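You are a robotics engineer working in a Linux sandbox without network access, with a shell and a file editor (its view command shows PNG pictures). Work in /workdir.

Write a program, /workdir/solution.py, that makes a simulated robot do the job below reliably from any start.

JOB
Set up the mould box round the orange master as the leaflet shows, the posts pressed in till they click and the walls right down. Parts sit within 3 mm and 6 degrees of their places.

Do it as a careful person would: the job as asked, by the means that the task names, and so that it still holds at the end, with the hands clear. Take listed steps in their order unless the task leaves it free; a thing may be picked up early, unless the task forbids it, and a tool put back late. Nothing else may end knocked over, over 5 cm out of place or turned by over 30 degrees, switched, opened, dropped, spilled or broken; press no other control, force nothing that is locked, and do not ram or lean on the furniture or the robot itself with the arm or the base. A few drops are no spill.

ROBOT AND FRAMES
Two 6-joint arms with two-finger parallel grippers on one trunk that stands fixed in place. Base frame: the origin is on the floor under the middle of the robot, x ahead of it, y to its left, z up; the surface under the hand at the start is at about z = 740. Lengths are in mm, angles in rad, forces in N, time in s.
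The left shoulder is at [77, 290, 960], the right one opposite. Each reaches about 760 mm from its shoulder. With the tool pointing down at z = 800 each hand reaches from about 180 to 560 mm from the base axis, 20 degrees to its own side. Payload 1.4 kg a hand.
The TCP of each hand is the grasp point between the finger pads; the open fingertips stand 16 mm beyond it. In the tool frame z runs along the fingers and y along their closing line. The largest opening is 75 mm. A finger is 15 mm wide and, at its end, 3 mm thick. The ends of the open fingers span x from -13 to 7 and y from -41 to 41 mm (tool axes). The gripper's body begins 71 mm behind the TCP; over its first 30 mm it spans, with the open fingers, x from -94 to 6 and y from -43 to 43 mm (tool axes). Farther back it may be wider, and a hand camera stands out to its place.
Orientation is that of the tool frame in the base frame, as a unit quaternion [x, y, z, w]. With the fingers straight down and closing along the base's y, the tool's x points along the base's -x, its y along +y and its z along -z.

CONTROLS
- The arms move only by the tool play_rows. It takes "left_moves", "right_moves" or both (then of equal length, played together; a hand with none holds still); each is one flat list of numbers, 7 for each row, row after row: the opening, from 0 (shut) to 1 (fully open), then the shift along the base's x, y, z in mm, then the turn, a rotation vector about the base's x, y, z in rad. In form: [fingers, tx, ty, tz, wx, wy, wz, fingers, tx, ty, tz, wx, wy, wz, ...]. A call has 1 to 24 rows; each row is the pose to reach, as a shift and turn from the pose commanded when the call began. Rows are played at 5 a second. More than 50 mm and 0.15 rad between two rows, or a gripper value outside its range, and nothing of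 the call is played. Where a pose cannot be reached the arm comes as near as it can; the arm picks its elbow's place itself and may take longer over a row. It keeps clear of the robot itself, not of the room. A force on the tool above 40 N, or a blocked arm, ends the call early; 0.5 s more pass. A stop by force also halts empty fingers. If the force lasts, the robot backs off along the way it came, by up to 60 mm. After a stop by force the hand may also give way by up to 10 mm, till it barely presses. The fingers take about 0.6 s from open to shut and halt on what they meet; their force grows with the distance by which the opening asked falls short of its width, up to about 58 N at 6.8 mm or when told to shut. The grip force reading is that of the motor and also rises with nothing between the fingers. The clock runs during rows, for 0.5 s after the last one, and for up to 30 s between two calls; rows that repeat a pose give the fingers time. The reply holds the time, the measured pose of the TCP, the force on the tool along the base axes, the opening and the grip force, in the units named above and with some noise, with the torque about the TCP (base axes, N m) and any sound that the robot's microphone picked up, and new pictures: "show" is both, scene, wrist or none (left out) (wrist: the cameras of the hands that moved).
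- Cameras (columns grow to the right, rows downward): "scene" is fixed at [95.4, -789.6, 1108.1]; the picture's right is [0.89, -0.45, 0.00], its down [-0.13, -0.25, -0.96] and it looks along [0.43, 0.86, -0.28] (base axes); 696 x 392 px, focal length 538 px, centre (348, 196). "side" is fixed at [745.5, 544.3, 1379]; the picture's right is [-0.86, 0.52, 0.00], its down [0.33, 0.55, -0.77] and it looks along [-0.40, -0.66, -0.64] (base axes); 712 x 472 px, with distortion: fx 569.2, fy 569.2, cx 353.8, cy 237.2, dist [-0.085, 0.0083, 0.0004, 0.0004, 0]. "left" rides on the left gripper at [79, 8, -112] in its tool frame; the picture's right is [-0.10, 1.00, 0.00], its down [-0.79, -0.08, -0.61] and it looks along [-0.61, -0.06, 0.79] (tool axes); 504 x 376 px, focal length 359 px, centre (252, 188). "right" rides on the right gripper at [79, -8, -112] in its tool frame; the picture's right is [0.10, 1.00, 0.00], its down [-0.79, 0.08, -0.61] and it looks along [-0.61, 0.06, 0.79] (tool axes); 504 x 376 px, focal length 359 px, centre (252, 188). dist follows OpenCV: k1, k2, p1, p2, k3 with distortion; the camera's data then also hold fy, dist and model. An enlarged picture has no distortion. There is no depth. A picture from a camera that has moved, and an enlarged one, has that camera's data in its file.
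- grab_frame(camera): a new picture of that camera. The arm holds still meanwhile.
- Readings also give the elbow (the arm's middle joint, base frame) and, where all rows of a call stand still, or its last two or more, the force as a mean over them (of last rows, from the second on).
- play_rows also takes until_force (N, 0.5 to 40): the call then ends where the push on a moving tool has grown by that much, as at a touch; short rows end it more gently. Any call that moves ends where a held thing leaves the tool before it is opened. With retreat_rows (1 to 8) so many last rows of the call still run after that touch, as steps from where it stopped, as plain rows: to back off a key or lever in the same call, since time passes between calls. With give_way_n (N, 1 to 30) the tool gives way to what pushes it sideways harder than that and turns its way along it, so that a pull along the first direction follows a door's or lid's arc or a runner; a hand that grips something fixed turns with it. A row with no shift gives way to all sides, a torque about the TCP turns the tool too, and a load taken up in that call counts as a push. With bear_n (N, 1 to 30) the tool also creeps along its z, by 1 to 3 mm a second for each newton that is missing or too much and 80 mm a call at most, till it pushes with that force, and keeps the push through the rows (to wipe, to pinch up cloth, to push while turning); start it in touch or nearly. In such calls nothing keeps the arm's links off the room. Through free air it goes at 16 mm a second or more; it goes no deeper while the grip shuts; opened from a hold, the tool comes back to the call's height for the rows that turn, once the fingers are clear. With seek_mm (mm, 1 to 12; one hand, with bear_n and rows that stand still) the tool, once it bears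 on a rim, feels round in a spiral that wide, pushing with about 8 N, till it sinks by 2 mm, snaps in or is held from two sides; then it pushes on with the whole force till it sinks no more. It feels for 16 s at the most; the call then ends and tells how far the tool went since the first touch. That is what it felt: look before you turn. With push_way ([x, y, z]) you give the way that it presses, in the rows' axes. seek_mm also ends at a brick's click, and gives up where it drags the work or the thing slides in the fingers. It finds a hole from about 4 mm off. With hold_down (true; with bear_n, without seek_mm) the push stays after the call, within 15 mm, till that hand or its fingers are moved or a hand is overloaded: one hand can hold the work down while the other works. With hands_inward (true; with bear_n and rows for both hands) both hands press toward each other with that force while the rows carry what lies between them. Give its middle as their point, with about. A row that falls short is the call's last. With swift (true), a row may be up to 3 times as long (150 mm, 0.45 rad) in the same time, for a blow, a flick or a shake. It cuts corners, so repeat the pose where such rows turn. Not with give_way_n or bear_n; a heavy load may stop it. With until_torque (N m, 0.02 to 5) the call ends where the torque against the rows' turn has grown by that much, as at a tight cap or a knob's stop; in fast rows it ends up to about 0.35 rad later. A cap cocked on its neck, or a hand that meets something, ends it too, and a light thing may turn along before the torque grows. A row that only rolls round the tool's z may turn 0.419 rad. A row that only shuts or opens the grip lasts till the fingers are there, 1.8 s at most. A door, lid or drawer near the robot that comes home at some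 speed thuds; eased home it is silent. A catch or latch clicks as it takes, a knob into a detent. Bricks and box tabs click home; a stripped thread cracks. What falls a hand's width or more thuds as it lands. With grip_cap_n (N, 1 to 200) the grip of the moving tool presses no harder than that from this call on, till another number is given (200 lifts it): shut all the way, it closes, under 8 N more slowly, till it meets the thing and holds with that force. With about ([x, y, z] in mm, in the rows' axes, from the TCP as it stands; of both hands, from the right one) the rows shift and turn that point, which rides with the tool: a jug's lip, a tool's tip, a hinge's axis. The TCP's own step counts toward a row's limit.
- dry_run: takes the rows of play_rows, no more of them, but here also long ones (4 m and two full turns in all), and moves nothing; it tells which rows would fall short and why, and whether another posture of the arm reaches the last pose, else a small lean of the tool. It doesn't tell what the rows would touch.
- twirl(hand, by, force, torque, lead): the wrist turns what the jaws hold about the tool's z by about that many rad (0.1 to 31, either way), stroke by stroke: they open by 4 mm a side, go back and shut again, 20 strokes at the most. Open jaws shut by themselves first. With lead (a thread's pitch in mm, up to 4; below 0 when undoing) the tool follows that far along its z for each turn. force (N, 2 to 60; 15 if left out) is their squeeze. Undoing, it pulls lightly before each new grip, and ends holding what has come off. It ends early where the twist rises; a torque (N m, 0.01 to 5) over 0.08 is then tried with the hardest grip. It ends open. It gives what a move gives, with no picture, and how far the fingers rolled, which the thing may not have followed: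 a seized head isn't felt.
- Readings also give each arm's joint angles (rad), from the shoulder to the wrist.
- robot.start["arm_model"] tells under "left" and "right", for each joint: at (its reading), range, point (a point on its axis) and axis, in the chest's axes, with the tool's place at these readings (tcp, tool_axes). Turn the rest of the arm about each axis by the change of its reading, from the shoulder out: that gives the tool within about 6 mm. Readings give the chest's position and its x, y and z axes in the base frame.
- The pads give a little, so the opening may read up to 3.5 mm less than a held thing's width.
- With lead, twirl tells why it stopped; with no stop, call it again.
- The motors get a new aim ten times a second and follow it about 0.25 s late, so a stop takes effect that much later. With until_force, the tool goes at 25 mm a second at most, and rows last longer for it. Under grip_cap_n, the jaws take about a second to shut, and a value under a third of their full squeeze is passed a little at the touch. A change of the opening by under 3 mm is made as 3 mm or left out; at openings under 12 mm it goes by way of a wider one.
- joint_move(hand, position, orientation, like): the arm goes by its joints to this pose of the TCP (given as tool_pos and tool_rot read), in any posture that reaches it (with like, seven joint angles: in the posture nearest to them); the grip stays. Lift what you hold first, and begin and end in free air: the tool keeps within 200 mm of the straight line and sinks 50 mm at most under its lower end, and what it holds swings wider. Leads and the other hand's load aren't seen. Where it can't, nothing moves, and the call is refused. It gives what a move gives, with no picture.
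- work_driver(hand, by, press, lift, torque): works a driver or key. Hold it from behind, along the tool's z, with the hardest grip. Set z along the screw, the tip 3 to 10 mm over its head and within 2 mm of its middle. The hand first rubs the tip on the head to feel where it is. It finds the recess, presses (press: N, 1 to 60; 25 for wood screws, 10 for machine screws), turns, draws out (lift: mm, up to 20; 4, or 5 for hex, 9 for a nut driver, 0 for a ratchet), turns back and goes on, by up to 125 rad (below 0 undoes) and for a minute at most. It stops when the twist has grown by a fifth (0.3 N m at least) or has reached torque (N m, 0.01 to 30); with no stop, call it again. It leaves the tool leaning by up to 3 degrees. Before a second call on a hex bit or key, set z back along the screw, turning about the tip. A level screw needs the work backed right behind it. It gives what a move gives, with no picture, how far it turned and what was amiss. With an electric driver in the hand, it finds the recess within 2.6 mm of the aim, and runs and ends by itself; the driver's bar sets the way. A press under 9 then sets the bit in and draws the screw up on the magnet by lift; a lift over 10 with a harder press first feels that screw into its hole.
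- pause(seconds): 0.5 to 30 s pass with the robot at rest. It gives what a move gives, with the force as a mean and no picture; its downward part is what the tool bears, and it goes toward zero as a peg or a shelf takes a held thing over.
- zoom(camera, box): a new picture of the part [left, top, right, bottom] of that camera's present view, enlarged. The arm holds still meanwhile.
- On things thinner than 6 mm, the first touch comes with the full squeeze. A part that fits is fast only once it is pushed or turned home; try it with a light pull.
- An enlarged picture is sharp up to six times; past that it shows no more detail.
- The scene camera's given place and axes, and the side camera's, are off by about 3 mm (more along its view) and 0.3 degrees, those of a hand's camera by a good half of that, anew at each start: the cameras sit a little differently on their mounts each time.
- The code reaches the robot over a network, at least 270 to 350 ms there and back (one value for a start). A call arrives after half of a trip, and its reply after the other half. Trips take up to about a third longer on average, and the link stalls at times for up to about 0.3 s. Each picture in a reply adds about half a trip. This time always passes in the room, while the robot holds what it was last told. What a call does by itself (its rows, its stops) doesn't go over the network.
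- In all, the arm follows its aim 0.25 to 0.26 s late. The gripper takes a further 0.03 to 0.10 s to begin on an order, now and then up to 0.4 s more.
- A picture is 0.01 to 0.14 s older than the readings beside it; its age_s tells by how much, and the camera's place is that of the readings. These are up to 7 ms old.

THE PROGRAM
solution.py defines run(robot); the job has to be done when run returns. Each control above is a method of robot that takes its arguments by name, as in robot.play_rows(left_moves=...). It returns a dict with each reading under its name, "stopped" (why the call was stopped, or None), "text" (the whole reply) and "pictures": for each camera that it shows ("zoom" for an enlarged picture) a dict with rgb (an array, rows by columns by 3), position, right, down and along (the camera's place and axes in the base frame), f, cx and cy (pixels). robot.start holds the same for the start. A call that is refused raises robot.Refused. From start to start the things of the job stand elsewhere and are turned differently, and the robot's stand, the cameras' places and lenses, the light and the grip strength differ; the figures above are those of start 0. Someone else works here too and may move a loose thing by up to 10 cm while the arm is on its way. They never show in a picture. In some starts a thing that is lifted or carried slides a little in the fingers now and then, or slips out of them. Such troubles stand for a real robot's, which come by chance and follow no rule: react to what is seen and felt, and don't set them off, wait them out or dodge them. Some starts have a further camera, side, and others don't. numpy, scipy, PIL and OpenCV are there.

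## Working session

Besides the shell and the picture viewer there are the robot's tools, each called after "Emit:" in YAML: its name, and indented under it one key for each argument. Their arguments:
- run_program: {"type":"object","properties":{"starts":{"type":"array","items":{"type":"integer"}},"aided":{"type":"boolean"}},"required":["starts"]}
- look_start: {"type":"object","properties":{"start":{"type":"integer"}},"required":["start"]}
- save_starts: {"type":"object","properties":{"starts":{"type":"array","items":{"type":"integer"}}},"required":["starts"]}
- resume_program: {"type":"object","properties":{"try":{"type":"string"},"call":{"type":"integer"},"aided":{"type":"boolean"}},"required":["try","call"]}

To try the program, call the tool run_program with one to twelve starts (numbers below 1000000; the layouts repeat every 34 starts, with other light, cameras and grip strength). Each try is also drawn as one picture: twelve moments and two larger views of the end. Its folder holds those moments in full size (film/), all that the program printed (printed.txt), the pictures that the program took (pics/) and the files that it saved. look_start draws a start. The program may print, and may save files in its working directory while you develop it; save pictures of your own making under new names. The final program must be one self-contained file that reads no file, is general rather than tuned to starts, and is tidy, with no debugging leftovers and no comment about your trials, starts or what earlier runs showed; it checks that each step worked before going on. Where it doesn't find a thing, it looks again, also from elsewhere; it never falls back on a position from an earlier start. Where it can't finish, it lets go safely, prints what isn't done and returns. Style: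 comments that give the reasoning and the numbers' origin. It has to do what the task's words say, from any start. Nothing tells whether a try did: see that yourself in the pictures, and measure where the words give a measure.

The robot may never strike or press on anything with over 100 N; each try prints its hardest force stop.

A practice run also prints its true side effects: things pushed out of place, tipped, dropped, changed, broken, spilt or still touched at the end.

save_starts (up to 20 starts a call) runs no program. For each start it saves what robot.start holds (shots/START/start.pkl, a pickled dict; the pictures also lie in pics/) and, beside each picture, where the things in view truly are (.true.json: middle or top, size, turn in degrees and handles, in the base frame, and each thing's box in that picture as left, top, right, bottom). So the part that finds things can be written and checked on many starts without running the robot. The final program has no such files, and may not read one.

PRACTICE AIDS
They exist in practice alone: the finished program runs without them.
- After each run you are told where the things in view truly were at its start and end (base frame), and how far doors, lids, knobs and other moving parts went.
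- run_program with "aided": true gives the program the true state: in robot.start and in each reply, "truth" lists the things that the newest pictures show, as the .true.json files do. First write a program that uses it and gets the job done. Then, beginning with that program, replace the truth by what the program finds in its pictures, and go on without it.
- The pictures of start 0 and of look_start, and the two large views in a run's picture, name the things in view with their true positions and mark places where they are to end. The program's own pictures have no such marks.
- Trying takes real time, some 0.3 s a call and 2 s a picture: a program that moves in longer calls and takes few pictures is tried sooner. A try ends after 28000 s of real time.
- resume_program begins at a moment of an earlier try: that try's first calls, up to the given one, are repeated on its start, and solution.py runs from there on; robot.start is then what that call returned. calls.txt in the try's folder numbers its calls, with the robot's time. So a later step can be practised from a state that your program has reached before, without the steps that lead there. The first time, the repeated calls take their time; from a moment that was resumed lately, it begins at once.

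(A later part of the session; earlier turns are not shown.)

View /workdir/runs/003_start0/film.png

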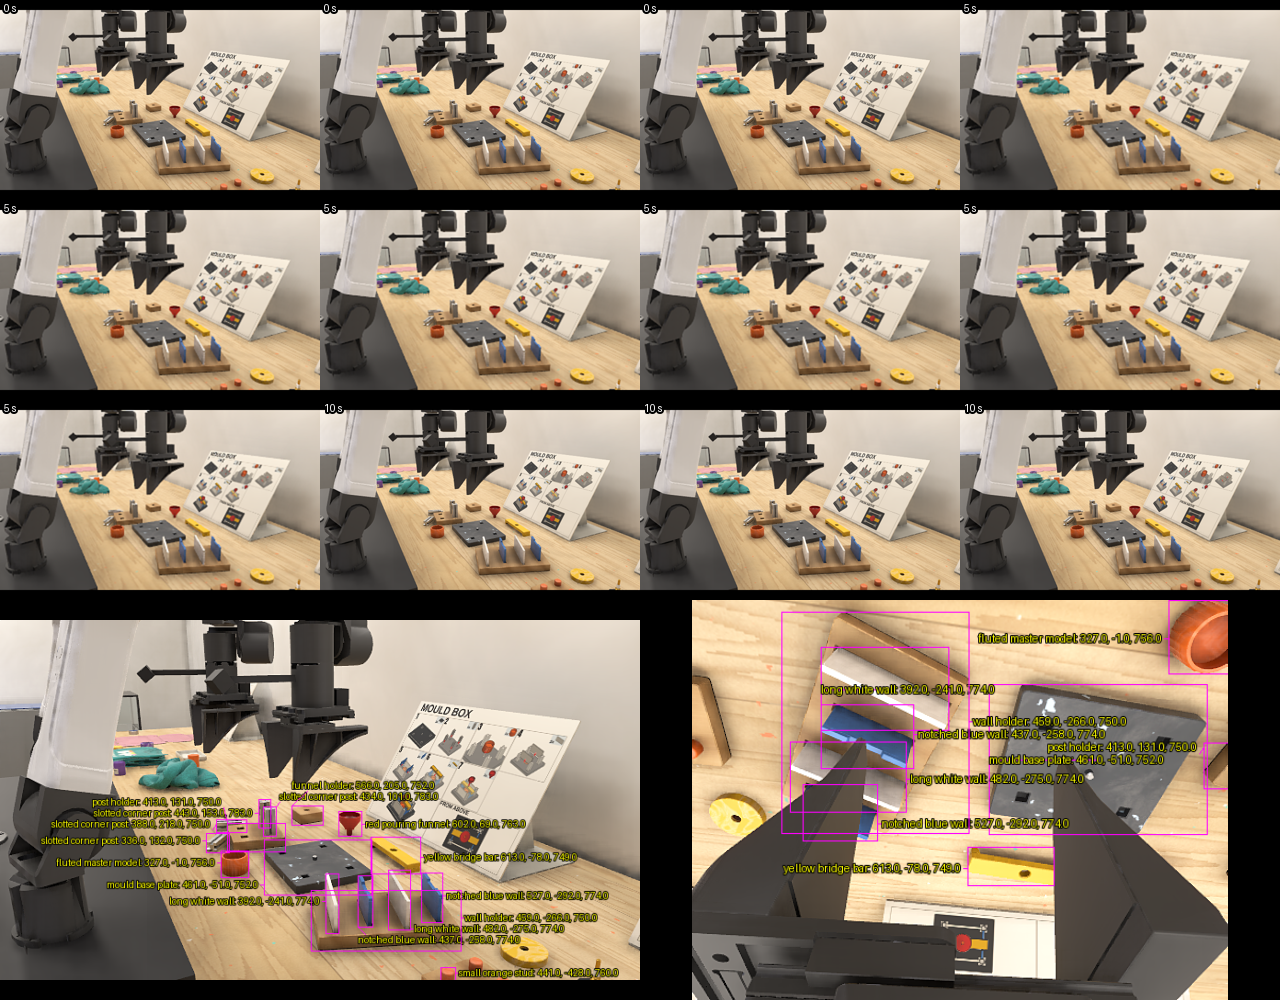

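```bash
cd /workdir; cat > mont.py <<'E'
import sys,cv2,numpy as np
def mont(files,out,cols=2,scale=1.0,label=True):
    ims=[cv2.imread(f) if isinstance(f,str) else f for f in files]
    h=max(i.shape[0] for i in ims); w=max(i.shape[1] for i in ims)
    rows=(len(ims)+cols-1)//cols
    M=np.zeros((rows*h,cols*w,3),np.uint8)
    for k,i in enumerate(ims):
        i=i.copy()
        if label and isinstance(files[k],str):
            cv2.putText(i,'/'.join(files[k].split('/')[-3::2]),(3,14),0,0.45,(0,0,0),3); cv2.putText(i,'/'.join(files[k].split('/')[-3::2]),(3,14),0,0.45,(0,255,255),1)
        M[k//cols*h:k//cols*h+i.shape[0],k%cols*w:k%cols*w+i.shape[1]]=i
    if scale!=1: M=cv2.resize(M,None,fx=scale,fy=scale,interpolation=cv2.INTER_AREA if scale<1 else cv2.INTER_CUBIC)
    cv2.imwrite(out,M)
if __name__=='__main__':
    mont(sys.argv[4:],sys.argv[1],int(sys.argv[2]),float(sys.argv[3]))
E
P=runs/003_start0/pics; python3 mont.py pics/a.png 2 1.2 $P/00[3-6]_zoom.png; python3 mont.py pics/b.png 2 1 $P/00[7-9]_zoom.png $P/01[7-9]_zoom.png;  python3 mont.py pics/c.png 3 1 $P/01[0-6]_zoom.png
```

```text
(no output)
```

View /workdir/pics/a.png

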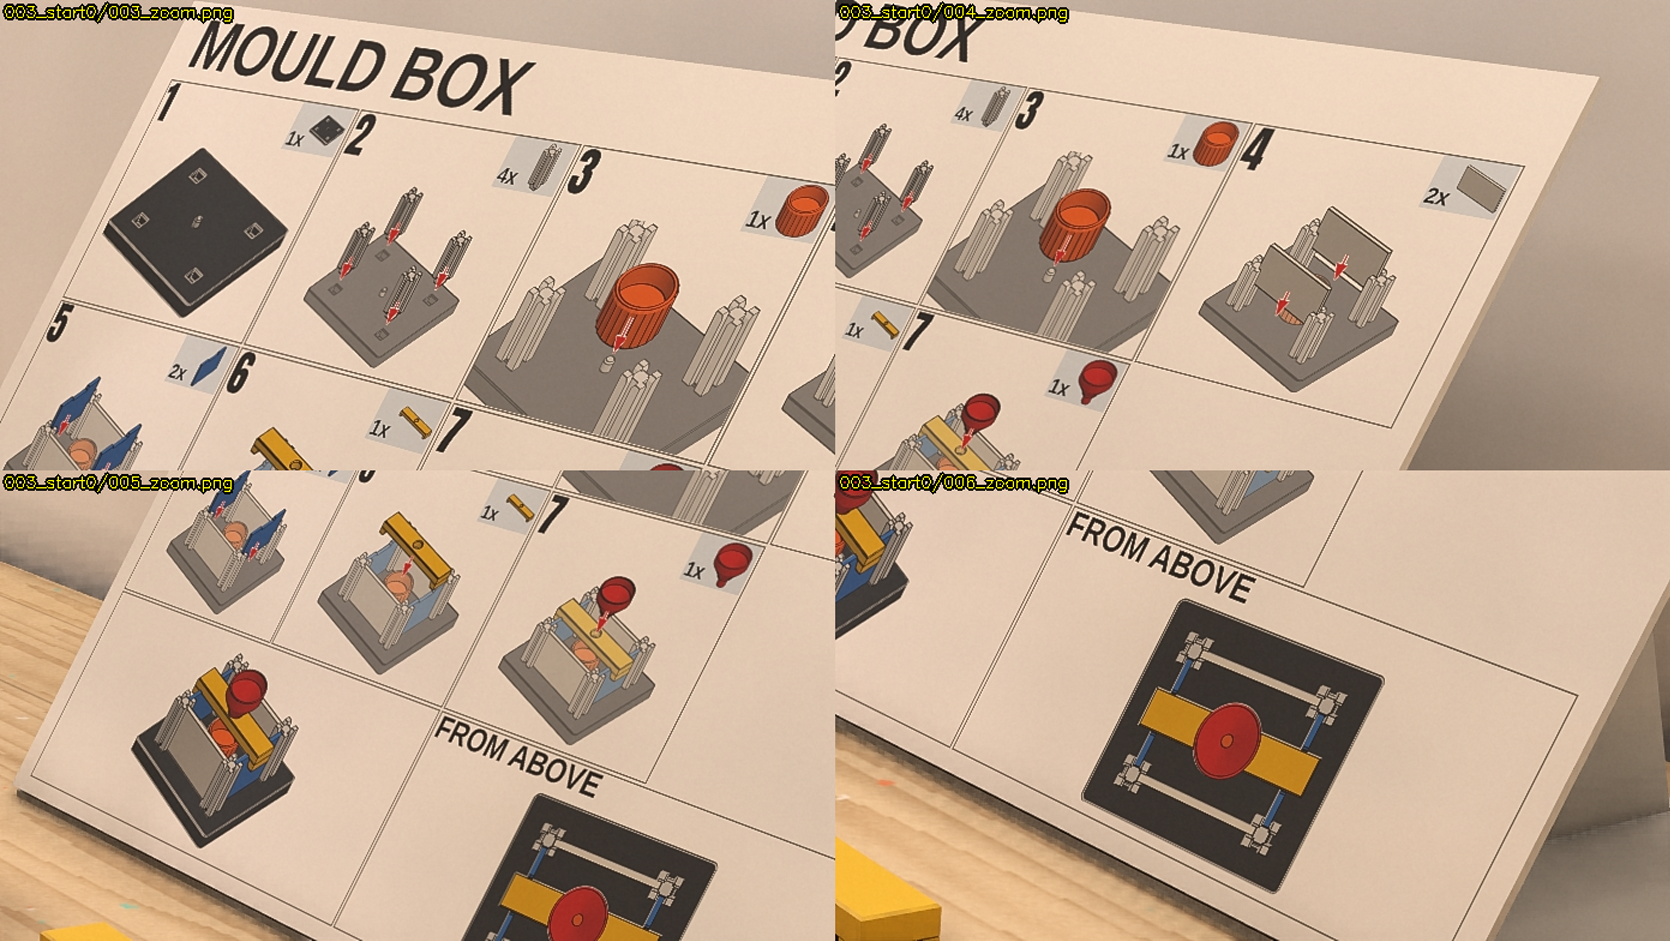

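View /workdir/pics/b.png

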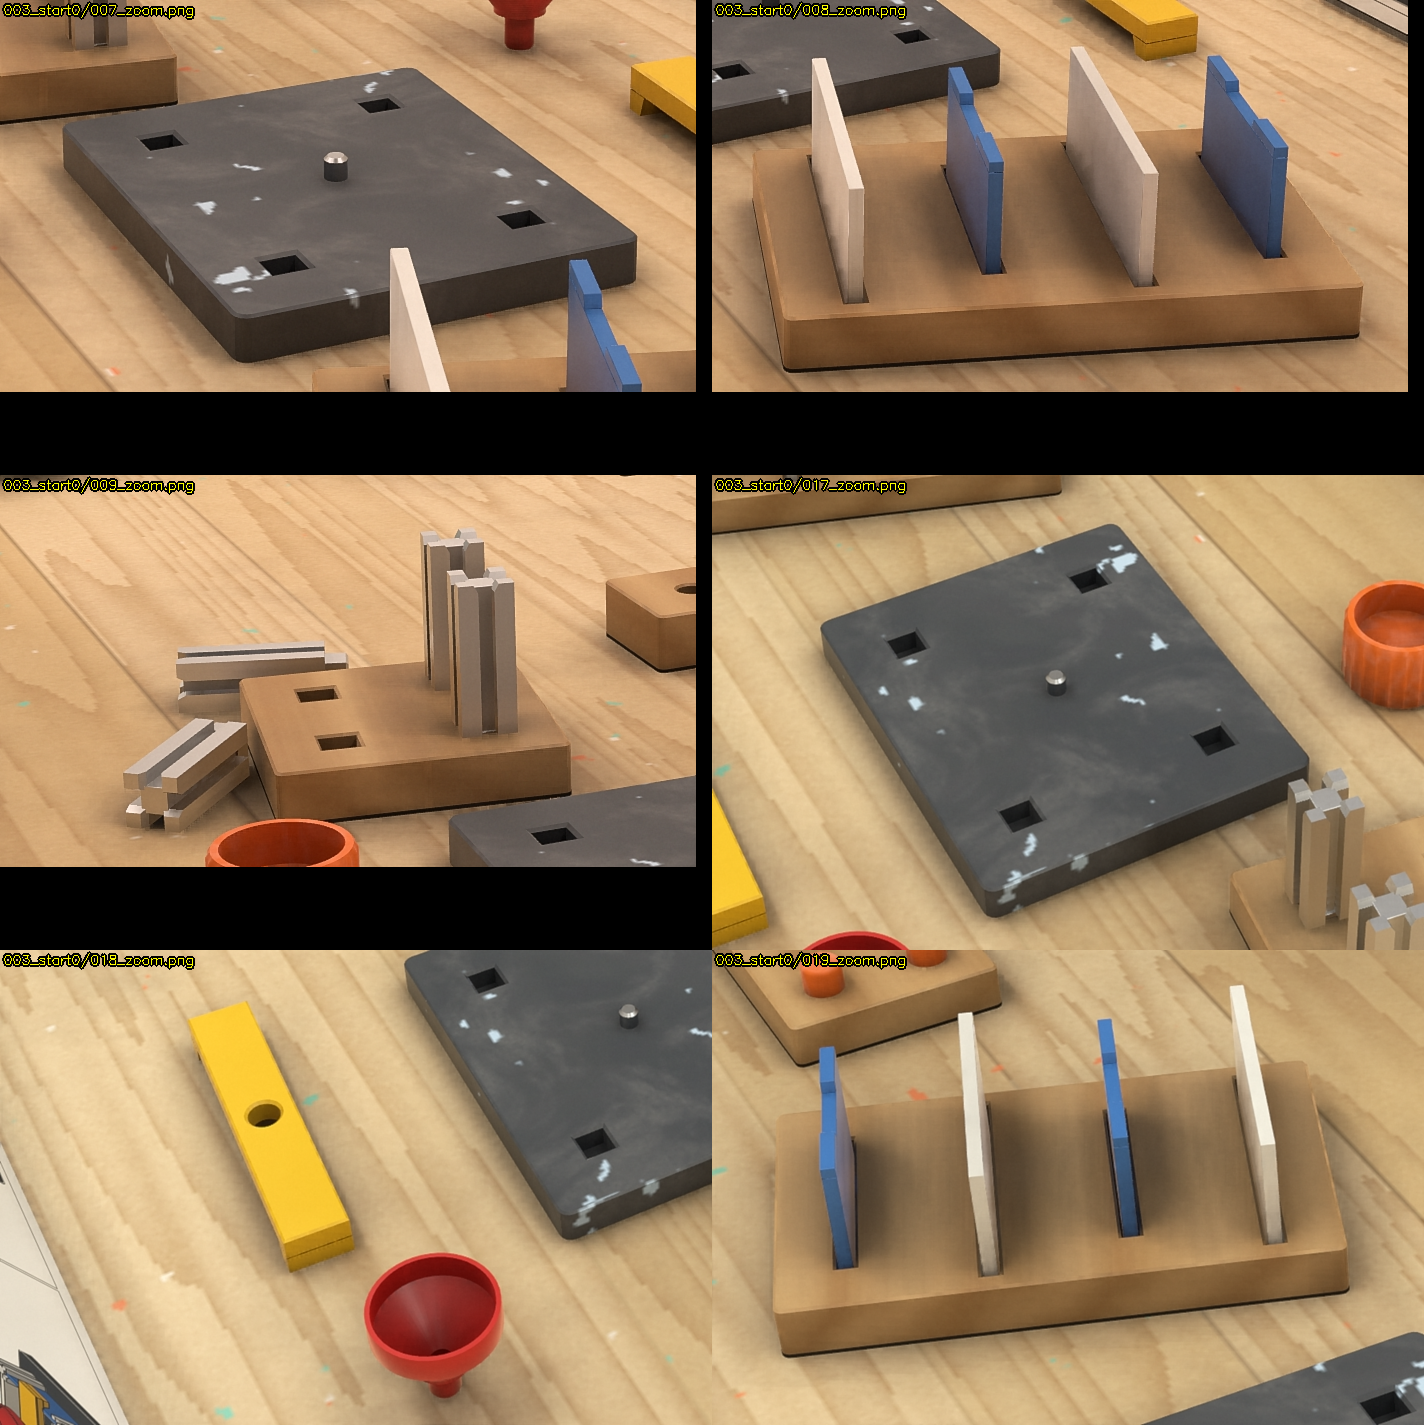

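View /workdir/pics/c.png

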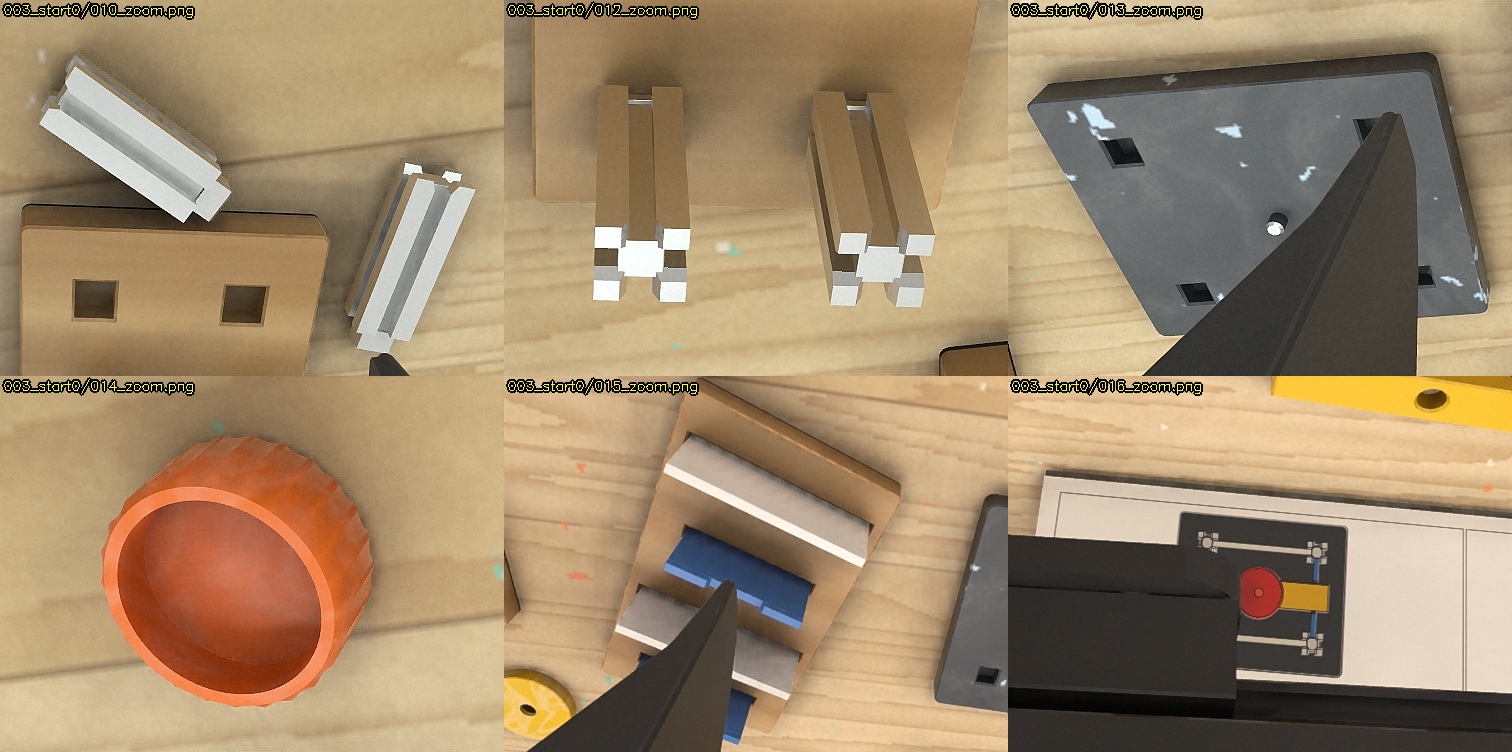

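```bash
cd /workdir; cat > truth.py <<'E'
import json,glob
def truth(s):
    seen=set(); out=[]
    for f in sorted(glob.glob(f'/workdir/shots/{s}/pics/*.true.json')):
        for t in json.load(open(f))['things']:
            if 'centre' not in t: 
                k=json.dumps({a:b for a,b in t.items() if a!='box'})
            else: k=(t['name'],tuple(t['centre']))
            if k in seen: continue
            seen.add(k); out.append(t)
    return out
E
python3 - <<'E'
from truth import *
import pickle
names={}
for s in range(34):
    T=truth(s)
    st=pickle.load(open(f'shots/{s}/start.pkl','rb'))
    def f(n): return ' '.join(f"({t['centre'][0]:.0f},{t['centre'][1]:.0f},{t.get('yaw',0):.0f}{'L' if t.get('tilt',0)>0 else ''})" for t in T if t['name']==n)
    for t in T: names.setdefault(t['name'],set()).add(str(t.get('size'))+str(t.get('foot_top_z')))
    print(s,'side' if 'side' in st['pictures'] else '----','B',f('mould base plate'),'M',f('fluted master model'),'F',f('red pouring funnel'),'Br',f('yellow bridge bar'),'W',f('long white wall'),'P',f('slotted corner post'))
for k,v in names.items(): print(k,v)
print([t for t in truth(3) if 'size' not in t])
E
```

```text
0 side B (461,-51,-92) M (327,-1,113) F (602,69,129) Br (613,-78,-94) W (392,-241,-111) (482,-275,-111) P (388,218,-18L) (336,132,48L) (443,153,-100) (434,101,-100)
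1 side B (397,-4,161) M (564,156,128) F (677,235,45) Br (585,-41,-76) W (448,-191,-114) (536,-230,-114) P (366,222,125L) (360,163,147L) (479,270,139L) (478,164,-90)
2 side B (454,16,-99) M (481,328,88) F (627,333,174) Br (634,117,-139) W (474,-179,-91) (570,-181,-91) P (326,202,104L) (381,168,88L) (488,230,-90) (488,178,-90)
3 side B (402,6,-36) M (687,232,-91) F (481,398,51) Br (616,-12,9) W (441,-177,-92) (537,-180,-92) P (393,212,130L) (373,163,-76L) (490,249,-76) (502,199,-76)
4 side B (468,41,-85) M (423,411,-152) F (614,378,7) Br (611,217,-157) W (505,-129,-107) (597,-158,-107) P (348,259,-101L) (325,158,98L) (495,300,-93) (492,248,-93)
5 side B (340,-98,26) M (305,178,118) F (519,-144,49) Br (584,-42,160) W (313,-284,-87) (409,-279,-87) P (426,102,-87) (429,50,-87) (452,180,-75L) (481,54,-87)
6 side B (481,24,3) M (561,161,68) F (361,325,-13) Br (588,-159,83) W (331,-194,-65) (417,-152,-65) P (424,205,-92) (334,186,-134L) (476,203,-92) (474,151,-92)
7 side B (361,34,180) M (368,417,-22) F (507,22,-55) Br (543,119,-27) W (387,-158,-95) (483,-166,-95) P (400,280,61L) (327,197,-150L) (465,304,-174L) (490,207,-94)
8 side B (391,7,-36) M (573,333,160) F (661,162,-69) Br (581,20,-42) W (458,-199,-83) (553,-188,-83) P (369,296,54L) (365,185,-45L) (452,264,0L) (478,164,-90)
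9 side B (431,63,-89) M (556,11,83) F (471,358,-68) Br (587,129,72) W (391,-163,-66) (479,-125,-66) P (346,309,-114L) (335,196,-45L) (473,262,-94) (469,211,-94)
10 side B (338,-34,35) M (566,27,134) F (538,325,49) Br (543,-131,-2) W (483,-278,-73) (575,-249,-73) P (431,230,-23L) (357,126,-160L) (482,182,-93) (480,131,-93)
11 side B (426,35,-1) M (680,208,-115) F (662,391,-11) Br (616,88,83) W (448,-127,-87) (544,-121,-87) P (397,249,-35L) (430,157,-19L) (521,315,-11L) (538,204,-84)
12 side B (461,-16,170) M (690,116,-43) F (418,129,-168) Br (734,-240,-126) W (456,-181,-109) (547,-212,-109) P (397,275,34L) (527,132,-96) (504,329,84L) (578,126,-96)
13 side B (560,-39,72) M (354,-134,123) F (552,347,102) Br (480,293,90) W (473,-235,-110) (563,-268,-110) P (409,231,-16L) (350,132,-117L) (496,159,-90) (496,107,-90)
14 side B (390,48,-165) M (562,92,113) F (534,435,62) Br (625,165,-93) W (341,-140,-112) (430,-176,-112) P (357,295,53L) (335,229,-156L) (478,319,176L) (478,214,-90)
15 side B (366,9,176) M (594,1,-83) F (708,290,158) Br (613,-125,-112) W (380,-183,-119) (464,-230,-119) P (344,234,-13L) (371,189,177L) (486,184,-104) (473,134,-104)
16 side B (491,58,-114) M (341,-16,-70) F (577,397,-67) Br (650,40,69) W (389,-127,-100) (483,-144,-100) P (372,302,41L) (366,258,160L) (472,346,-79L) (477,211,-95)
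17 side B (506,110,180) M (608,243,160) F (687,462,97) Br (662,43,82) W (391,-46,-110) (481,-79,-110) P (417,336,17L) (385,268,66L) (495,389,87L) (528,264,-90)
18 side B (349,4,3) M (435,304,47) F (612,137,-86) Br (581,62,-2) W (467,-166,-118) (552,-210,-118) P (329,183,-162L) (358,118,-13L) (478,216,-90) (478,164,-90)
19 side B (369,-19,11) M (665,190,57) F (647,14,-103) Br (586,-103,98) W (325,-269,-62) (409,-223,-62) P (348,130,-167L) (437,155,-91) (490,206,-91) (489,154,-91)
20 side B (469,10,-90) M (603,3,-88) F (455,291,89) Br (292,18,21) W (461,-223,-86) (556,-216,-86) P (351,264,177L) (333,188,161L) (480,210,-82) (487,159,-82)
21 side B (392,46,-23) M (586,53,145) F (289,198,142) Br (648,217,75) W (371,-195,-65) (458,-154,-65) P (393,355,139L) (432,207,-86) (449,318,-1L) (484,211,-86)
22 side B (479,19,-104) M (624,-27,-173) F (263,165,-13) Br (643,134,85) W (468,-157,-101) (562,-175,-101) P (360,263,101L) (349,95,-113L) (484,258,-84) (489,207,-84)
23 side B (362,40,-172) M (620,157,-21) F (640,-1,-170) Br (548,-33,-115) W (440,-192,-97) (536,-203,-97) P (340,207,-54L) (426,164,-90) (453,307,-39L) (478,164,-90)
24 side B (407,-43,36) M (375,266,-91) F (338,155,76) Br (603,70,-61) W (345,-229,-97) (440,-240,-97) P (348,214,-179L) (355,90,-150L) (493,172,-89) (494,120,-89)
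25 side B (387,-17,-174) M (670,95,173) F (522,357,139) Br (593,-52,50) W (336,-197,-96) (431,-207,-96) P (372,197,-120) (302,175,-83L) (417,171,-120) (392,126,-120)
26 side B (377,-11,-177) M (513,381,-101) F (643,83,-118) Br (550,53,104) W (427,-176,-92) (523,-179,-92) P (349,255,81L) (326,96,-51L) (464,298,158L) (462,200,-96)
27 side B (464,-45,-41) M (692,201,145) F (633,41,-9) Br (653,-139,-73) W (425,-247,-111) (515,-281,-111) P (402,169,53L) (415,99,146L) (524,254,17L) (528,114,-90)
28 side B (427,101,-81) M (703,342,-66) F (642,61,-140) Br (582,181,-60) W (427,-92,-93) (523,-96,-93) P (369,387,50L) (323,278,-163L) (462,373,-67) (482,325,-67)
29 side B (433,-61,-15) M (587,10,-53) F (628,-121,6) Br (668,156,-90) W (455,-305,-61) (539,-258,-61) P (360,190,81L) (382,97,83L) (443,262,-139L) (489,111,-93)
30 side B (466,34,-7) M (603,137,164) F (604,-29,82) Br (700,199,88) W (496,-201,-63) (582,-158,-63) P (392,281,-71L) (422,235,75L) (502,345,95L) (528,214,-90)
31 side B (426,-47,-176) M (643,172,-67) F (574,86,-126) Br (613,-66,35) W (406,-225,-87) (502,-219,-87) P (358,134,48L) (431,107,-96) (488,153,-96) (482,101,-96)
32 side B (472,73,-7) M (533,375,-111) F (744,330,121) Br (682,74,-114) W (445,-184,-64) (532,-142,-64) P (453,240,-79L) (537,214,-72) (570,280,-72) (586,230,-72)
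33 side B (377,20,-170) M (584,-45,-154) F (652,93,130) Br (663,-180,101) W (409,-194,-91) (505,-195,-91) P (363,283,-109L) (337,244,-73L) (457,335,123L) (421,159,-106)
mould base plate {'[170.0, 140.0, 24.0][740.0, 764.0]'}
fluted master model {'[47.0, 47.0, 32.0][740.0, 772.0]'}
long white wall {'[99.0, 5.0, 52.0][748.0, 800.0]'}
notched blue wall {'[73.0, 5.0, 52.0][748.0, 800.0]'}
yellow bridge bar {'[138.0, 26.0, 18.0][740.0, 758.0]'}
red pouring funnel {'[48.0, 48.0, 46.0][749.0, 795.0]', '[48.0, 48.0, 46.0][740.0, 786.0]'}
slotted corner post {'[20.0, 20.0, 65.0][751.0, 816.0]', '[20.0, 20.0, 65.0][740.0, 760.0]'}
post holder {'[104.0, 104.0, 20.0][740.0, 760.0]'}
wall holder {'[116.0, 192.0, 20.0][740.0, 760.0]'}
small orange stud {'[16.0, 16.0, 20.0][750.0, 770.0]'}
funnel holder {'[56.0, 56.0, 24.0][740.0, 764.0]'}
large teal stud {'[21.0, 21.0, 20.0][750.0, 770.0]'}
stud holder {'[126.0, 84.0, 18.0][740.0, 758.0]'}
teal t-shirt {'NoneNone'}
[{'name': 'teal t-shirt', 'centre': [421.0, 739.0, 766.0], 'corners': [[310.0, 774.0, 745.0], [359.0, 660.0, 771.0], [520.0, 648.0, 747.0], [455.0, 849.0, 748.0]], 'top_z': 813.0, 'own_corners': [[439.0, 731.0, 741.0], [405.0, 790.0, 741.0], [383.0, 826.0, 745.0], [487.0, 666.0, 741.0]], 'lies_open': 0.24, 'neck': [420.0, 854.0, 741.0], 'box': [404, 42, 504, 203]}]
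```

```bash
cd /workdir; python3 mont.py pics/a.png 3 0.9 $(for s in 1 2 3 4 5 6 7 8 9 10 11 12; do echo shots/$s/pics/000_scene.png; done); python3 - <<'E'
import pickle,numpy as np
for s in range(34):
    st=pickle.load(open(f'shots/{s}/start.pkl','rb'))
    p=st['pictures']
    print(s,st['left_tool_pos'],st['right_tool_pos'],st['chest position'],'scene',p['scene']['position'],np.round(p['scene']['along'],2),p['scene']['f'],p['scene']['rgb'].shape[:2],'side',p['side']['position'] if 'side' in p else None, p['left']['f'],p['left']['rgb'].shape[:2], [c for c in p if 'dist' in p[c]])
E
```

```text
0 [311.3, 117.8, 959.0] [348.5, -184.9, 958.0] [-0.0, 0.0, 959.9] scene [  95.4 -789.6 1108.1] [ 0.43  0.86 -0.28] 538.5 (392, 696) side [ 745.5  544.3 1379. ] 358.9 (376, 504) ['side']
1 [261.9, 78.6, 998.2] [354.4, -172.4, 959.7] [0.0, 0.1, 959.9] scene [ 242.3 -792.2 1068.7] [ 0.24  0.95 -0.21] 538.5 (392, 696) side [ 304.7  669.9 1412.1] 358.9 (376, 504) ['side']
2 [254.8, 474.8, 998.8] [273.0, -452.4, 956.7] [-0.1, -0.1, 960.0] scene [ 390.6  887.  1288.2] [ 0.14 -0.87 -0.47] 538.5 (392, 696) side [ 101.8 -465.7 1674.6] 358.9 (376, 504) ['side']
3 [262.7, 459.6, 1018.5] [299.0, -145.6, 1011.5] [0.0, 0.2, 960.0] scene [ -27.3 -977.2 1216.1] [ 0.4   0.87 -0.29] 538.5 (392, 696) side [ 625.3 -398.7 1603.7] 358.9 (376, 504) ['side']
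4 [322.4, 228.1, 1006.0] [281.1, -436.2, 956.8] [0.1, -0.1, 960.0] scene [ -76.2 1096.1 1362. ] [ 0.39 -0.81 -0.44] 538.5 (392, 696) side [ 268.9 -631.4 1569.1] 358.9 (376, 504) ['side']
5 [322.8, 81.0, 960.2] [336.4, -205.1, 959.6] [0.1, 0.0, 960.0] scene [ -74.9  982.7 1218.2] [ 0.39 -0.87 -0.29] 538.5 (392, 696) side [ 707.4 -709.9 1333.5] 358.9 (376, 504) ['side']
6 [270.7, 455.4, 956.8] [352.9, -175.8, 959.8] [0.1, 0.0, 960.0] scene [  -31.6 -1023.4  1149. ] [ 0.36  0.9  -0.24] 538.5 (392, 696) side [ 510.7  742.9 1526.3] 358.9 (376, 504) ['side']
7 [376.8, 214.3, 959.0] [319.1, -95.1, 959.7] [0.2, 0.1, 960.0] scene [  70.8 -651.7 1114.5] [ 0.47  0.84 -0.27] 538.5 (392, 696) side [ 829.9 -401.7 1385.2] 358.9 (376, 504) ['side']
8 [291.8, 161.8, 1015.1] [266.2, -461.7, 957.8] [0.1, -0.0, 960.1] scene [ 131.4  758.9 1219.6] [ 0.31 -0.83 -0.47] 538.5 (392, 696) side [ 726.2  622.5 1448.5] 358.9 (376, 504) ['side']
9 [337.7, 204.7, 958.1] [317.9, -105.0, 958.9] [-0.1, -0.1, 960.1] scene [-131.  1116.2 1332.5] [ 0.42 -0.83 -0.37] 538.5 (392, 696) side [ 664.  -599.7 1381.7] 358.9 (376, 504) ['side']
10 [314.7, 107.0, 986.7] [317.1, -233.1, 959.1] [-0.0, -0.0, 960.0] scene [ 206.1 -796.7 1108.8] [ 0.25  0.93 -0.27] 538.5 (392, 696) side [ 792.4  334.6 1607.3] 358.9 (376, 504) ['side']
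11 [351.8, 176.6, 959.7] [319.9, -95.6, 960.5] [-0.1, -0.2, 959.9] scene [ -47.4  700.7 1224.5] [ 0.68 -0.61 -0.4 ] 538.5 (392, 696) side [ 761.5 -277.4 1576. ] 358.9 (376, 504) ['side']
12 [281.4, 435.7, 1005.5] [241.8, -487.2, 1012.0] [0.0, 0.0, 960.1] scene [ 209.3 -941.7 1123.5] [ 0.34  0.91 -0.24] 538.5 (392, 696) side [ 189.7 -504.6 1723.3] 358.9 (376, 504) ['side']
13 [354.1, 175.5, 959.6] [260.3, -85.5, 1017.8] [-0.0, -0.0, 960.0] scene [ -44.4 -651.6 1263. ] [ 0.53  0.74 -0.42] 538.5 (392, 696) side [ 610.6  738.4 1400.7] 358.9 (376, 504) ['side']
14 [330.8, 214.2, 959.0] [324.7, -80.9, 959.8] [-0.0, -0.0, 959.9] scene [-192.8 1103.  1343.7] [ 0.47 -0.8  -0.37] 538.5 (392, 696) side [ 634.7 -428.7 1560.7] 358.9 (376, 504) ['side']
15 [272.9, 452.3, 957.1] [333.8, -209.3, 959.2] [0.1, -0.0, 959.7] scene [ 657.3  866.8 1164.2] [-0.3  -0.89 -0.35] 538.5 (392, 696) side [ -738.9 -1007.7  2289. ] 358.9 (376, 504) ['side']
16 [302.1, 138.9, 1001.8] [278.9, -437.6, 985.4] [0.1, 0.1, 959.9] scene [ 151.9  856.7 1123.5] [ 0.35 -0.89 -0.3 ] 538.5 (392, 696) side [ 514.9 -768.  1430.5] 358.9 (376, 504) ['side']
17 [282.0, 569.8, 961.3] [288.7, -422.1, 956.4] [-0.1, -0.0, 959.8] scene [ -92.8  859.3 1153.9] [ 0.61 -0.74 -0.29] 538.5 (392, 696) side [ 142.  -475.4 1671.3] 358.9 (376, 504) ['side']
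18 [254.3, 96.0, 1006.4] [262.1, -462.4, 957.3] [-0.2, 0.1, 960.1] scene [   7.4  707.5 1063.3] [ 0.52 -0.81 -0.27] 538.5 (392, 696) side [ 532.4  645.6 1425.3] 358.9 (376, 504) ['side']
19 [281.9, 441.4, 988.7] [340.6, -198.6, 959.6] [-0.0, 0.0, 960.0] scene [   53.3 -1113.3  1186.9] [ 0.4   0.88 -0.26] 538.5 (392, 696) side [ 225.3  597.  1641.2] 358.9 (376, 504) ['side']
20 [262.9, 464.5, 956.0] [347.8, -179.4, 958.5] [-0.1, 0.2, 959.9] scene [-105.9  825.6 1095.9] [ 0.49 -0.84 -0.23] 538.5 (392, 696) side [ 743.6 1108.  1527.2] 358.9 (376, 504) ['side']
21 [316.1, 237.5, 958.8] [285.5, -430.5, 981.0] [-0.1, 0.1, 959.9] scene [ 252.5  837.2 1090.9] [ 0.22 -0.92 -0.32] 527.4 (392, 696) side [ 407.9 -637.8 1570.4] 358.9 (376, 504) ['side']
22 [299.2, 146.5, 1003.7] [269.5, -453.1, 1003.3] [0.1, -0.0, 960.0] scene [ 294.6  745.7 1218.7] [ 0.15 -0.88 -0.46] 477.5 (392, 696) side [ 823.9 -568.5 1517.4] 358.9 (376, 504) ['side']
23 [261.6, 460.7, 1012.3] [263.1, -459.8, 1004.6] [-0.0, -0.1, 960.0] scene [ 289.1  890.7 1162.4] [ 0.14 -0.93 -0.35] 538.5 (392, 696) side [ 403.2 -750.3 1490.4] 358.9 (376, 504) ['side']
24 [263.6, 67.1, 1013.5] [296.9, -151.6, 988.6] [-0.1, -0.0, 960.0] scene [  -69.7 -1008.7  1342.8] [ 0.37  0.84 -0.4 ] 538.5 (392, 696) side [ 414.9  696.4 1394.1] 358.9 (376, 504) ['side']
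25 [270.7, 450.4, 984.6] [301.3, -142.0, 1017.6] [0.1, 0.0, 960.1] scene [ -73.9 1238.4 1168.2] [ 0.42 -0.88 -0.21] 538.5 (392, 696) side [ -45.  -916.7 1514.8] 358.9 (376, 504) ['side']
26 [308.3, 126.7, 993.5] [302.3, -141.1, 959.5] [0.2, -0.1, 960.0] scene [-123.6  776.8 1085.9] [ 0.58 -0.78 -0.22] 538.5 (392, 696) side [ 672.  -400.6 1591. ] 358.9 (376, 504) ['side']
27 [285.4, 426.6, 985.6] [233.3, -490.9, 1006.1] [0.1, 0.2, 959.9] scene [  94.2 -892.  1135.9] [ 0.37  0.89 -0.28] 538.5 (392, 696) side [ 357.9 -665.5 1636.6] 358.9 (376, 504) ['side']
28 [320.6, 230.0, 1002.8] [297.8, -409.2, 956.3] [-0.1, -0.0, 959.9] scene [ 130.7  854.8 1181.8] [ 0.37 -0.82 -0.43] 538.5 (392, 696) side [ 243.1 -618.7 1593.6] 358.9 (376, 504) ['side']
29 [308.5, 128.5, 959.5] [252.4, -474.9, 993.4] [0.0, -0.1, 960.1] scene [ 300.8  752.5 1122.4] [ 0.15 -0.92 -0.35] 517.7 (392, 696) side [ 786.3 -659.4 1480.1] 358.9 (376, 504) ['side']
30 [320.5, 231.3, 958.6] [280.0, -434.8, 997.8] [-0.1, 0.0, 959.8] scene [ 345.4  833.  1169.4] [ 0.13 -0.9  -0.41] 523.6 (392, 696) side [  16.1 -435.7 1588.4] 358.9 (376, 504) ['side']
31 [278.5, 436.4, 958.6] [301.4, -141.2, 1000.8] [-0.2, 0.0, 960.1] scene [-162.3 1078.2 1153.7] [ 0.51 -0.83 -0.2 ] 538.5 (392, 696) side [ 503.5  757.1 1414.7] 358.9 (376, 504) ['side']
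32 [245.8, 483.9, 958.9] [252.5, -106.4, 1018.2] [-0.0, -0.1, 960.0] scene [ 190.2 1265.7 1305.9] [ 0.26 -0.9  -0.34] 538.5 (392, 696) side [ 402.   680.6 1618.5] 358.9 (376, 504) ['side']
33 [316.6, 102.2, 959.7] [256.3, -471.0, 957.5] [-0.1, 0.2, 960.0] scene [  86.4 1098.1 1300.7] [ 0.28 -0.88 -0.38] 538.5 (392, 696) side [  44.  -477.  1628.4] 358.9 (376, 504) ['side']
```

View /workdir/pics/a.png

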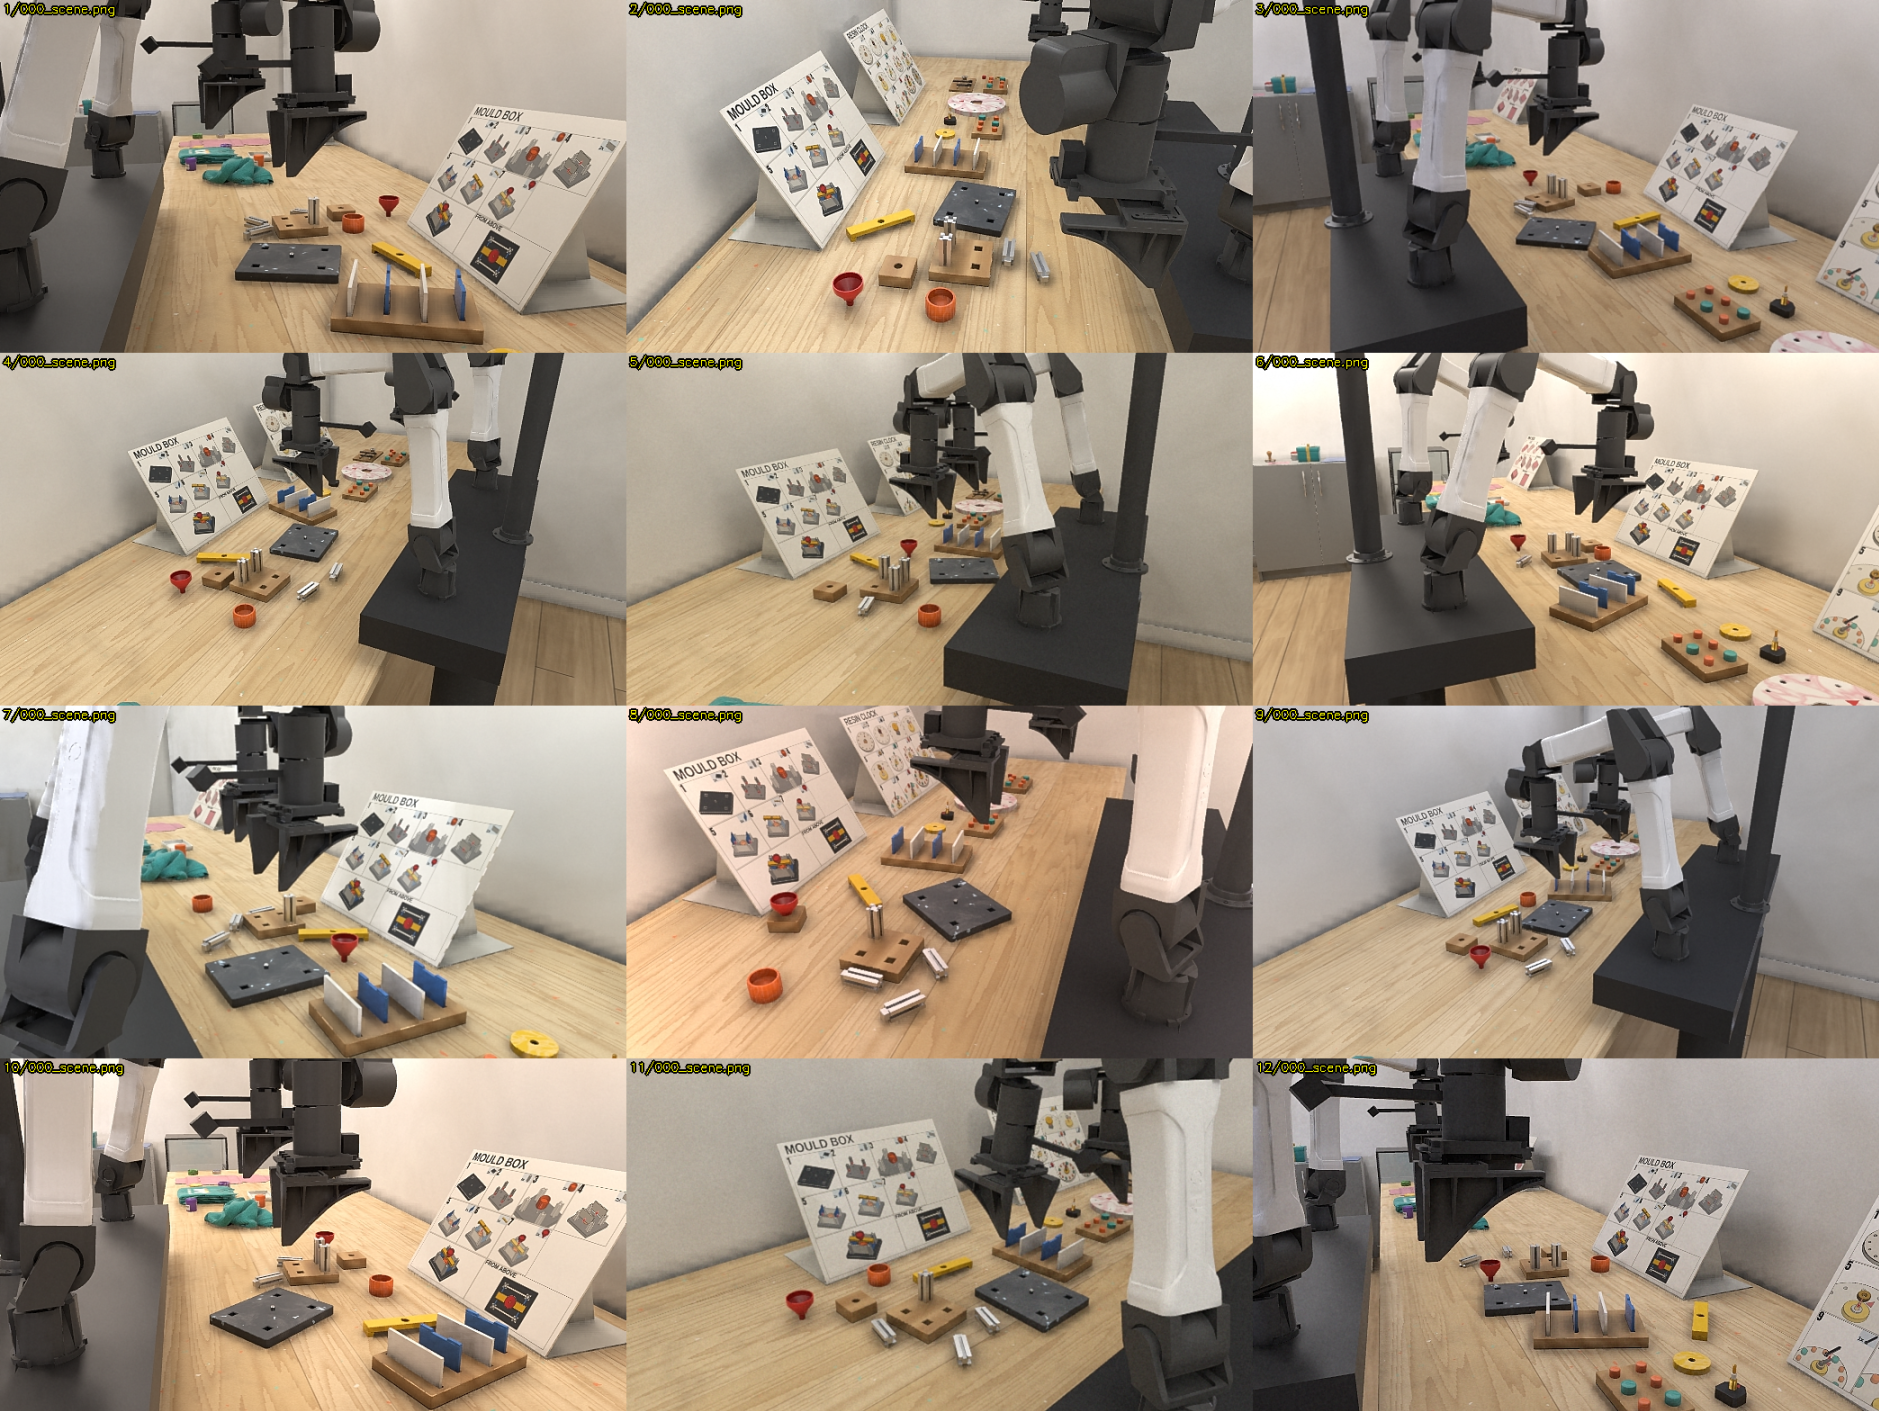

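```bash
cd /workdir; python3 - <<'E'
import pickle,numpy as np
from scipy.spatial.transform import Rotation as Ro
np.set_printoptions(precision=3,suppress=True,linewidth=160)
def expo(a,p,t):
    T=np.eye(4); R=Ro.from_rotvec(np.array(a)/np.linalg.norm(a)*t).as_matrix(); T[:3,:3]=R; T[:3,3]=p-R@p; return T
for s in (0,5):
  st=pickle.load(open(f'shots/{s}/start.pkl','rb'))
  for h in ('left','right'):
    m=st['arm_model'][h]
    idx=[0,1,3,4,5,6]
    q0=np.array([0,0,0,0,0,np.pi/2,0]); q0[3]=np.pi/2
    T=np.eye(4)
    print(s,h)
    for i in idx:
        p=np.array(m['point'][i]);a=np.array(m['axis'][i])
        if s==0 or h=='left': print(i,(T@np.r_[p,1])[:3],T[:3,:3]@a)
        T=T@expo(a,p,q0[i]-m['at'][i])
    M=np.eye(4);M[:3,:3]=np.array(m['tool_axes']).T;M[:3,3]=m['tcp']
    print((T@M)[:3])
    R=Ro.from_quat(st[h+'_tool_rot']).as_matrix();p=st['pictures'][h]
    print('cam',R.T@(p['position']-st[h+'_tool_pos']),R.T@p['right'],R.T@p['down'],R.T@p['along'])
for s in range(0,34,4):
  st=pickle.load(open(f'shots/{s}/start.pkl','rb'))
  for h in ('left','right'):
    R=Ro.from_quat(st[h+'_tool_rot']).as_matrix();p=st['pictures'][h]
    print(s,h,'cam',R.T@(p['position']-st[h+'_tool_pos']),R.T@p['right'],R.T@p['along'],p['f'])
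E
python3 -c "import torch" ; python3 -c "import mujoco"; python3 -c "import matplotlib; print('mpl')"; python3 -c "import numba"; pip list 2>/dev/null | head -30
```

```text
0 left
0 [ 60.  300.  -40.9] [ 0.  0. -1.]
1 [ 79.981 299.947   0.   ] [-0.  1.  0.]
3 [ 80.01  299.929 263.966] [-0.  1.  0.]
4 [324.949 299.983 324.002] [-0.  1. -0.]
5 [398.992 300.017 363.546] [0. 0. 1.]
6 [434.252 300.039 324.022] [-1. -0.  0.]
[[ -0.     -0.      1.    565.265]
 [  0.      1.      0.    300.007]
 [ -1.      0.     -0.    280.053]]
cam [  79.417    6.323 -112.615] [-0.096  0.995  0.001] [-0.787 -0.075 -0.612] [-0.609 -0.06   0.791]
0 right
0 [  60.  -300.   -40.9] [0. 0. 1.]
1 [  79.986 -299.98    -0.   ] [0. 1. 0.]
3 [  80.019 -299.945  264.055] [ 0.  1. -0.]
4 [ 325.036 -300.022  323.987] [ 0.  1. -0.]
5 [ 398.971 -300.045  363.396] [ 0. -0. -1.]
6 [ 434.338 -300.022  323.942] [ 1. -0.  0.]
[[   0.       0.       1.     565.281]
 [   0.       1.      -0.    -299.981]
 [  -1.       0.       0.     279.961]]
cam [  78.851   -8.702 -112.39 ] [0.099 0.995 0.001] [-0.787  0.079 -0.612] [-0.609  0.06   0.791]
5 left
0 [ 60.  300.  -40.9] [ 0.  0. -1.]
1 [ 80.006 299.99   -0.   ] [0. 1. 0.]
3 [ 79.941 299.977 264.015] [ 0.  1. -0.]
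4 [324.988 299.949 324.045] [ 0.  1. -0.]
5 [398.989 299.951 363.544] [-0.  0.  1.]
6 [434.29  299.917 324.026] [-1.  0. -0.]
[[ -0.      0.      1.    565.362]
 [  0.      1.     -0.    299.993]
 [ -1.      0.      0.    280.037]]
cam [  79.155    8.651 -112.455] [-0.097  0.995  0.002] [-0.786 -0.075 -0.613] [-0.61  -0.062  0.79 ]
5 right
[[   0.      -0.       1.     565.274]
 [   0.       1.       0.    -299.947]
 [  -1.       0.       0.     280.041]]
cam [  79.051   -7.402 -112.48 ] [ 0.098  0.995 -0.001] [-0.787  0.077 -0.611] [-0.609  0.06   0.791]
0 left cam [  79.417    6.323 -112.615] [-0.096  0.995  0.001] [-0.609 -0.06   0.791] 358.9
0 right cam [  78.851   -8.702 -112.39 ] [0.099 0.995 0.001] [-0.609  0.06   0.791] 358.9
4 left cam [  79.462    6.409 -112.685] [-0.099  0.995 -0.002] [-0.608 -0.059  0.792] 358.9
4 right cam [  78.698   -8.516 -112.555] [ 0.097  0.995 -0.003] [-0.607  0.061  0.792] 358.9
8 left cam [  80.425    7.726 -112.288] [-0.095  0.995  0.004] [-0.61  -0.061  0.79 ] 358.9
8 right cam [  79.871   -7.969 -112.414] [0.1   0.995 0.002] [-0.608  0.059  0.791] 358.9
12 left cam [  77.875    6.971 -113.226] [-0.097  0.995 -0.   ] [-0.61  -0.059  0.79 ] 358.9
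12 right cam [  77.985   -8.226 -112.097] [ 0.099  0.995 -0.   ] [-0.61   0.061  0.79 ] 358.9
16 left cam [  80.269    8.137 -112.749] [-0.098  0.995  0.001] [-0.609 -0.061  0.79 ] 358.9
16 right cam [  80.021   -7.968 -112.195] [0.097 0.995 0.   ] [-0.61   0.059  0.79 ] 358.9
20 left cam [  77.739    7.21  -112.712] [-0.096  0.995 -0.   ] [-0.611 -0.059  0.79 ] 358.9
20 right cam [  78.095   -7.545 -112.318] [0.098 0.995 0.   ] [-0.61  0.06  0.79] 358.9
24 left cam [  78.663    8.759 -112.638] [-0.097  0.995 -0.   ] [-0.609 -0.059  0.791] 358.9
24 right cam [  78.607   -7.065 -112.135] [ 0.096  0.995 -0.001] [-0.609  0.06   0.791] 358.9
28 left cam [  77.968    7.845 -112.48 ] [-0.096  0.995  0.   ] [-0.61  -0.059  0.79 ] 358.9
28 right cam [  78.4     -6.959 -112.07 ] [0.098 0.995 0.002] [-0.611  0.059  0.79 ] 358.9
32 left cam [  78.788    7.033 -112.334] [-0.097  0.995  0.   ] [-0.61  -0.059  0.79 ] 358.9
32 right cam [  78.762   -8.26  -112.192] [0.099 0.995 0.002] [-0.61   0.059  0.79 ] 358.9Traceback (most recent call last):
  File "<string>", line 1, in <module>
    import torch
ModuleNotFoundError: No module named 'torch'
Traceback (most recent call last):
  File "<string>", line 1, in <module>
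    import matplotlib; print('mpl')
    ^^^^^^^^^^^^^^^^^
ModuleNotFoundError: No module named 'matplotlib'
Traceback (most recent call last):
  File "<string>", line 1, in <module>
    import numba
ModuleNotFoundError: No module named 'numba'
```

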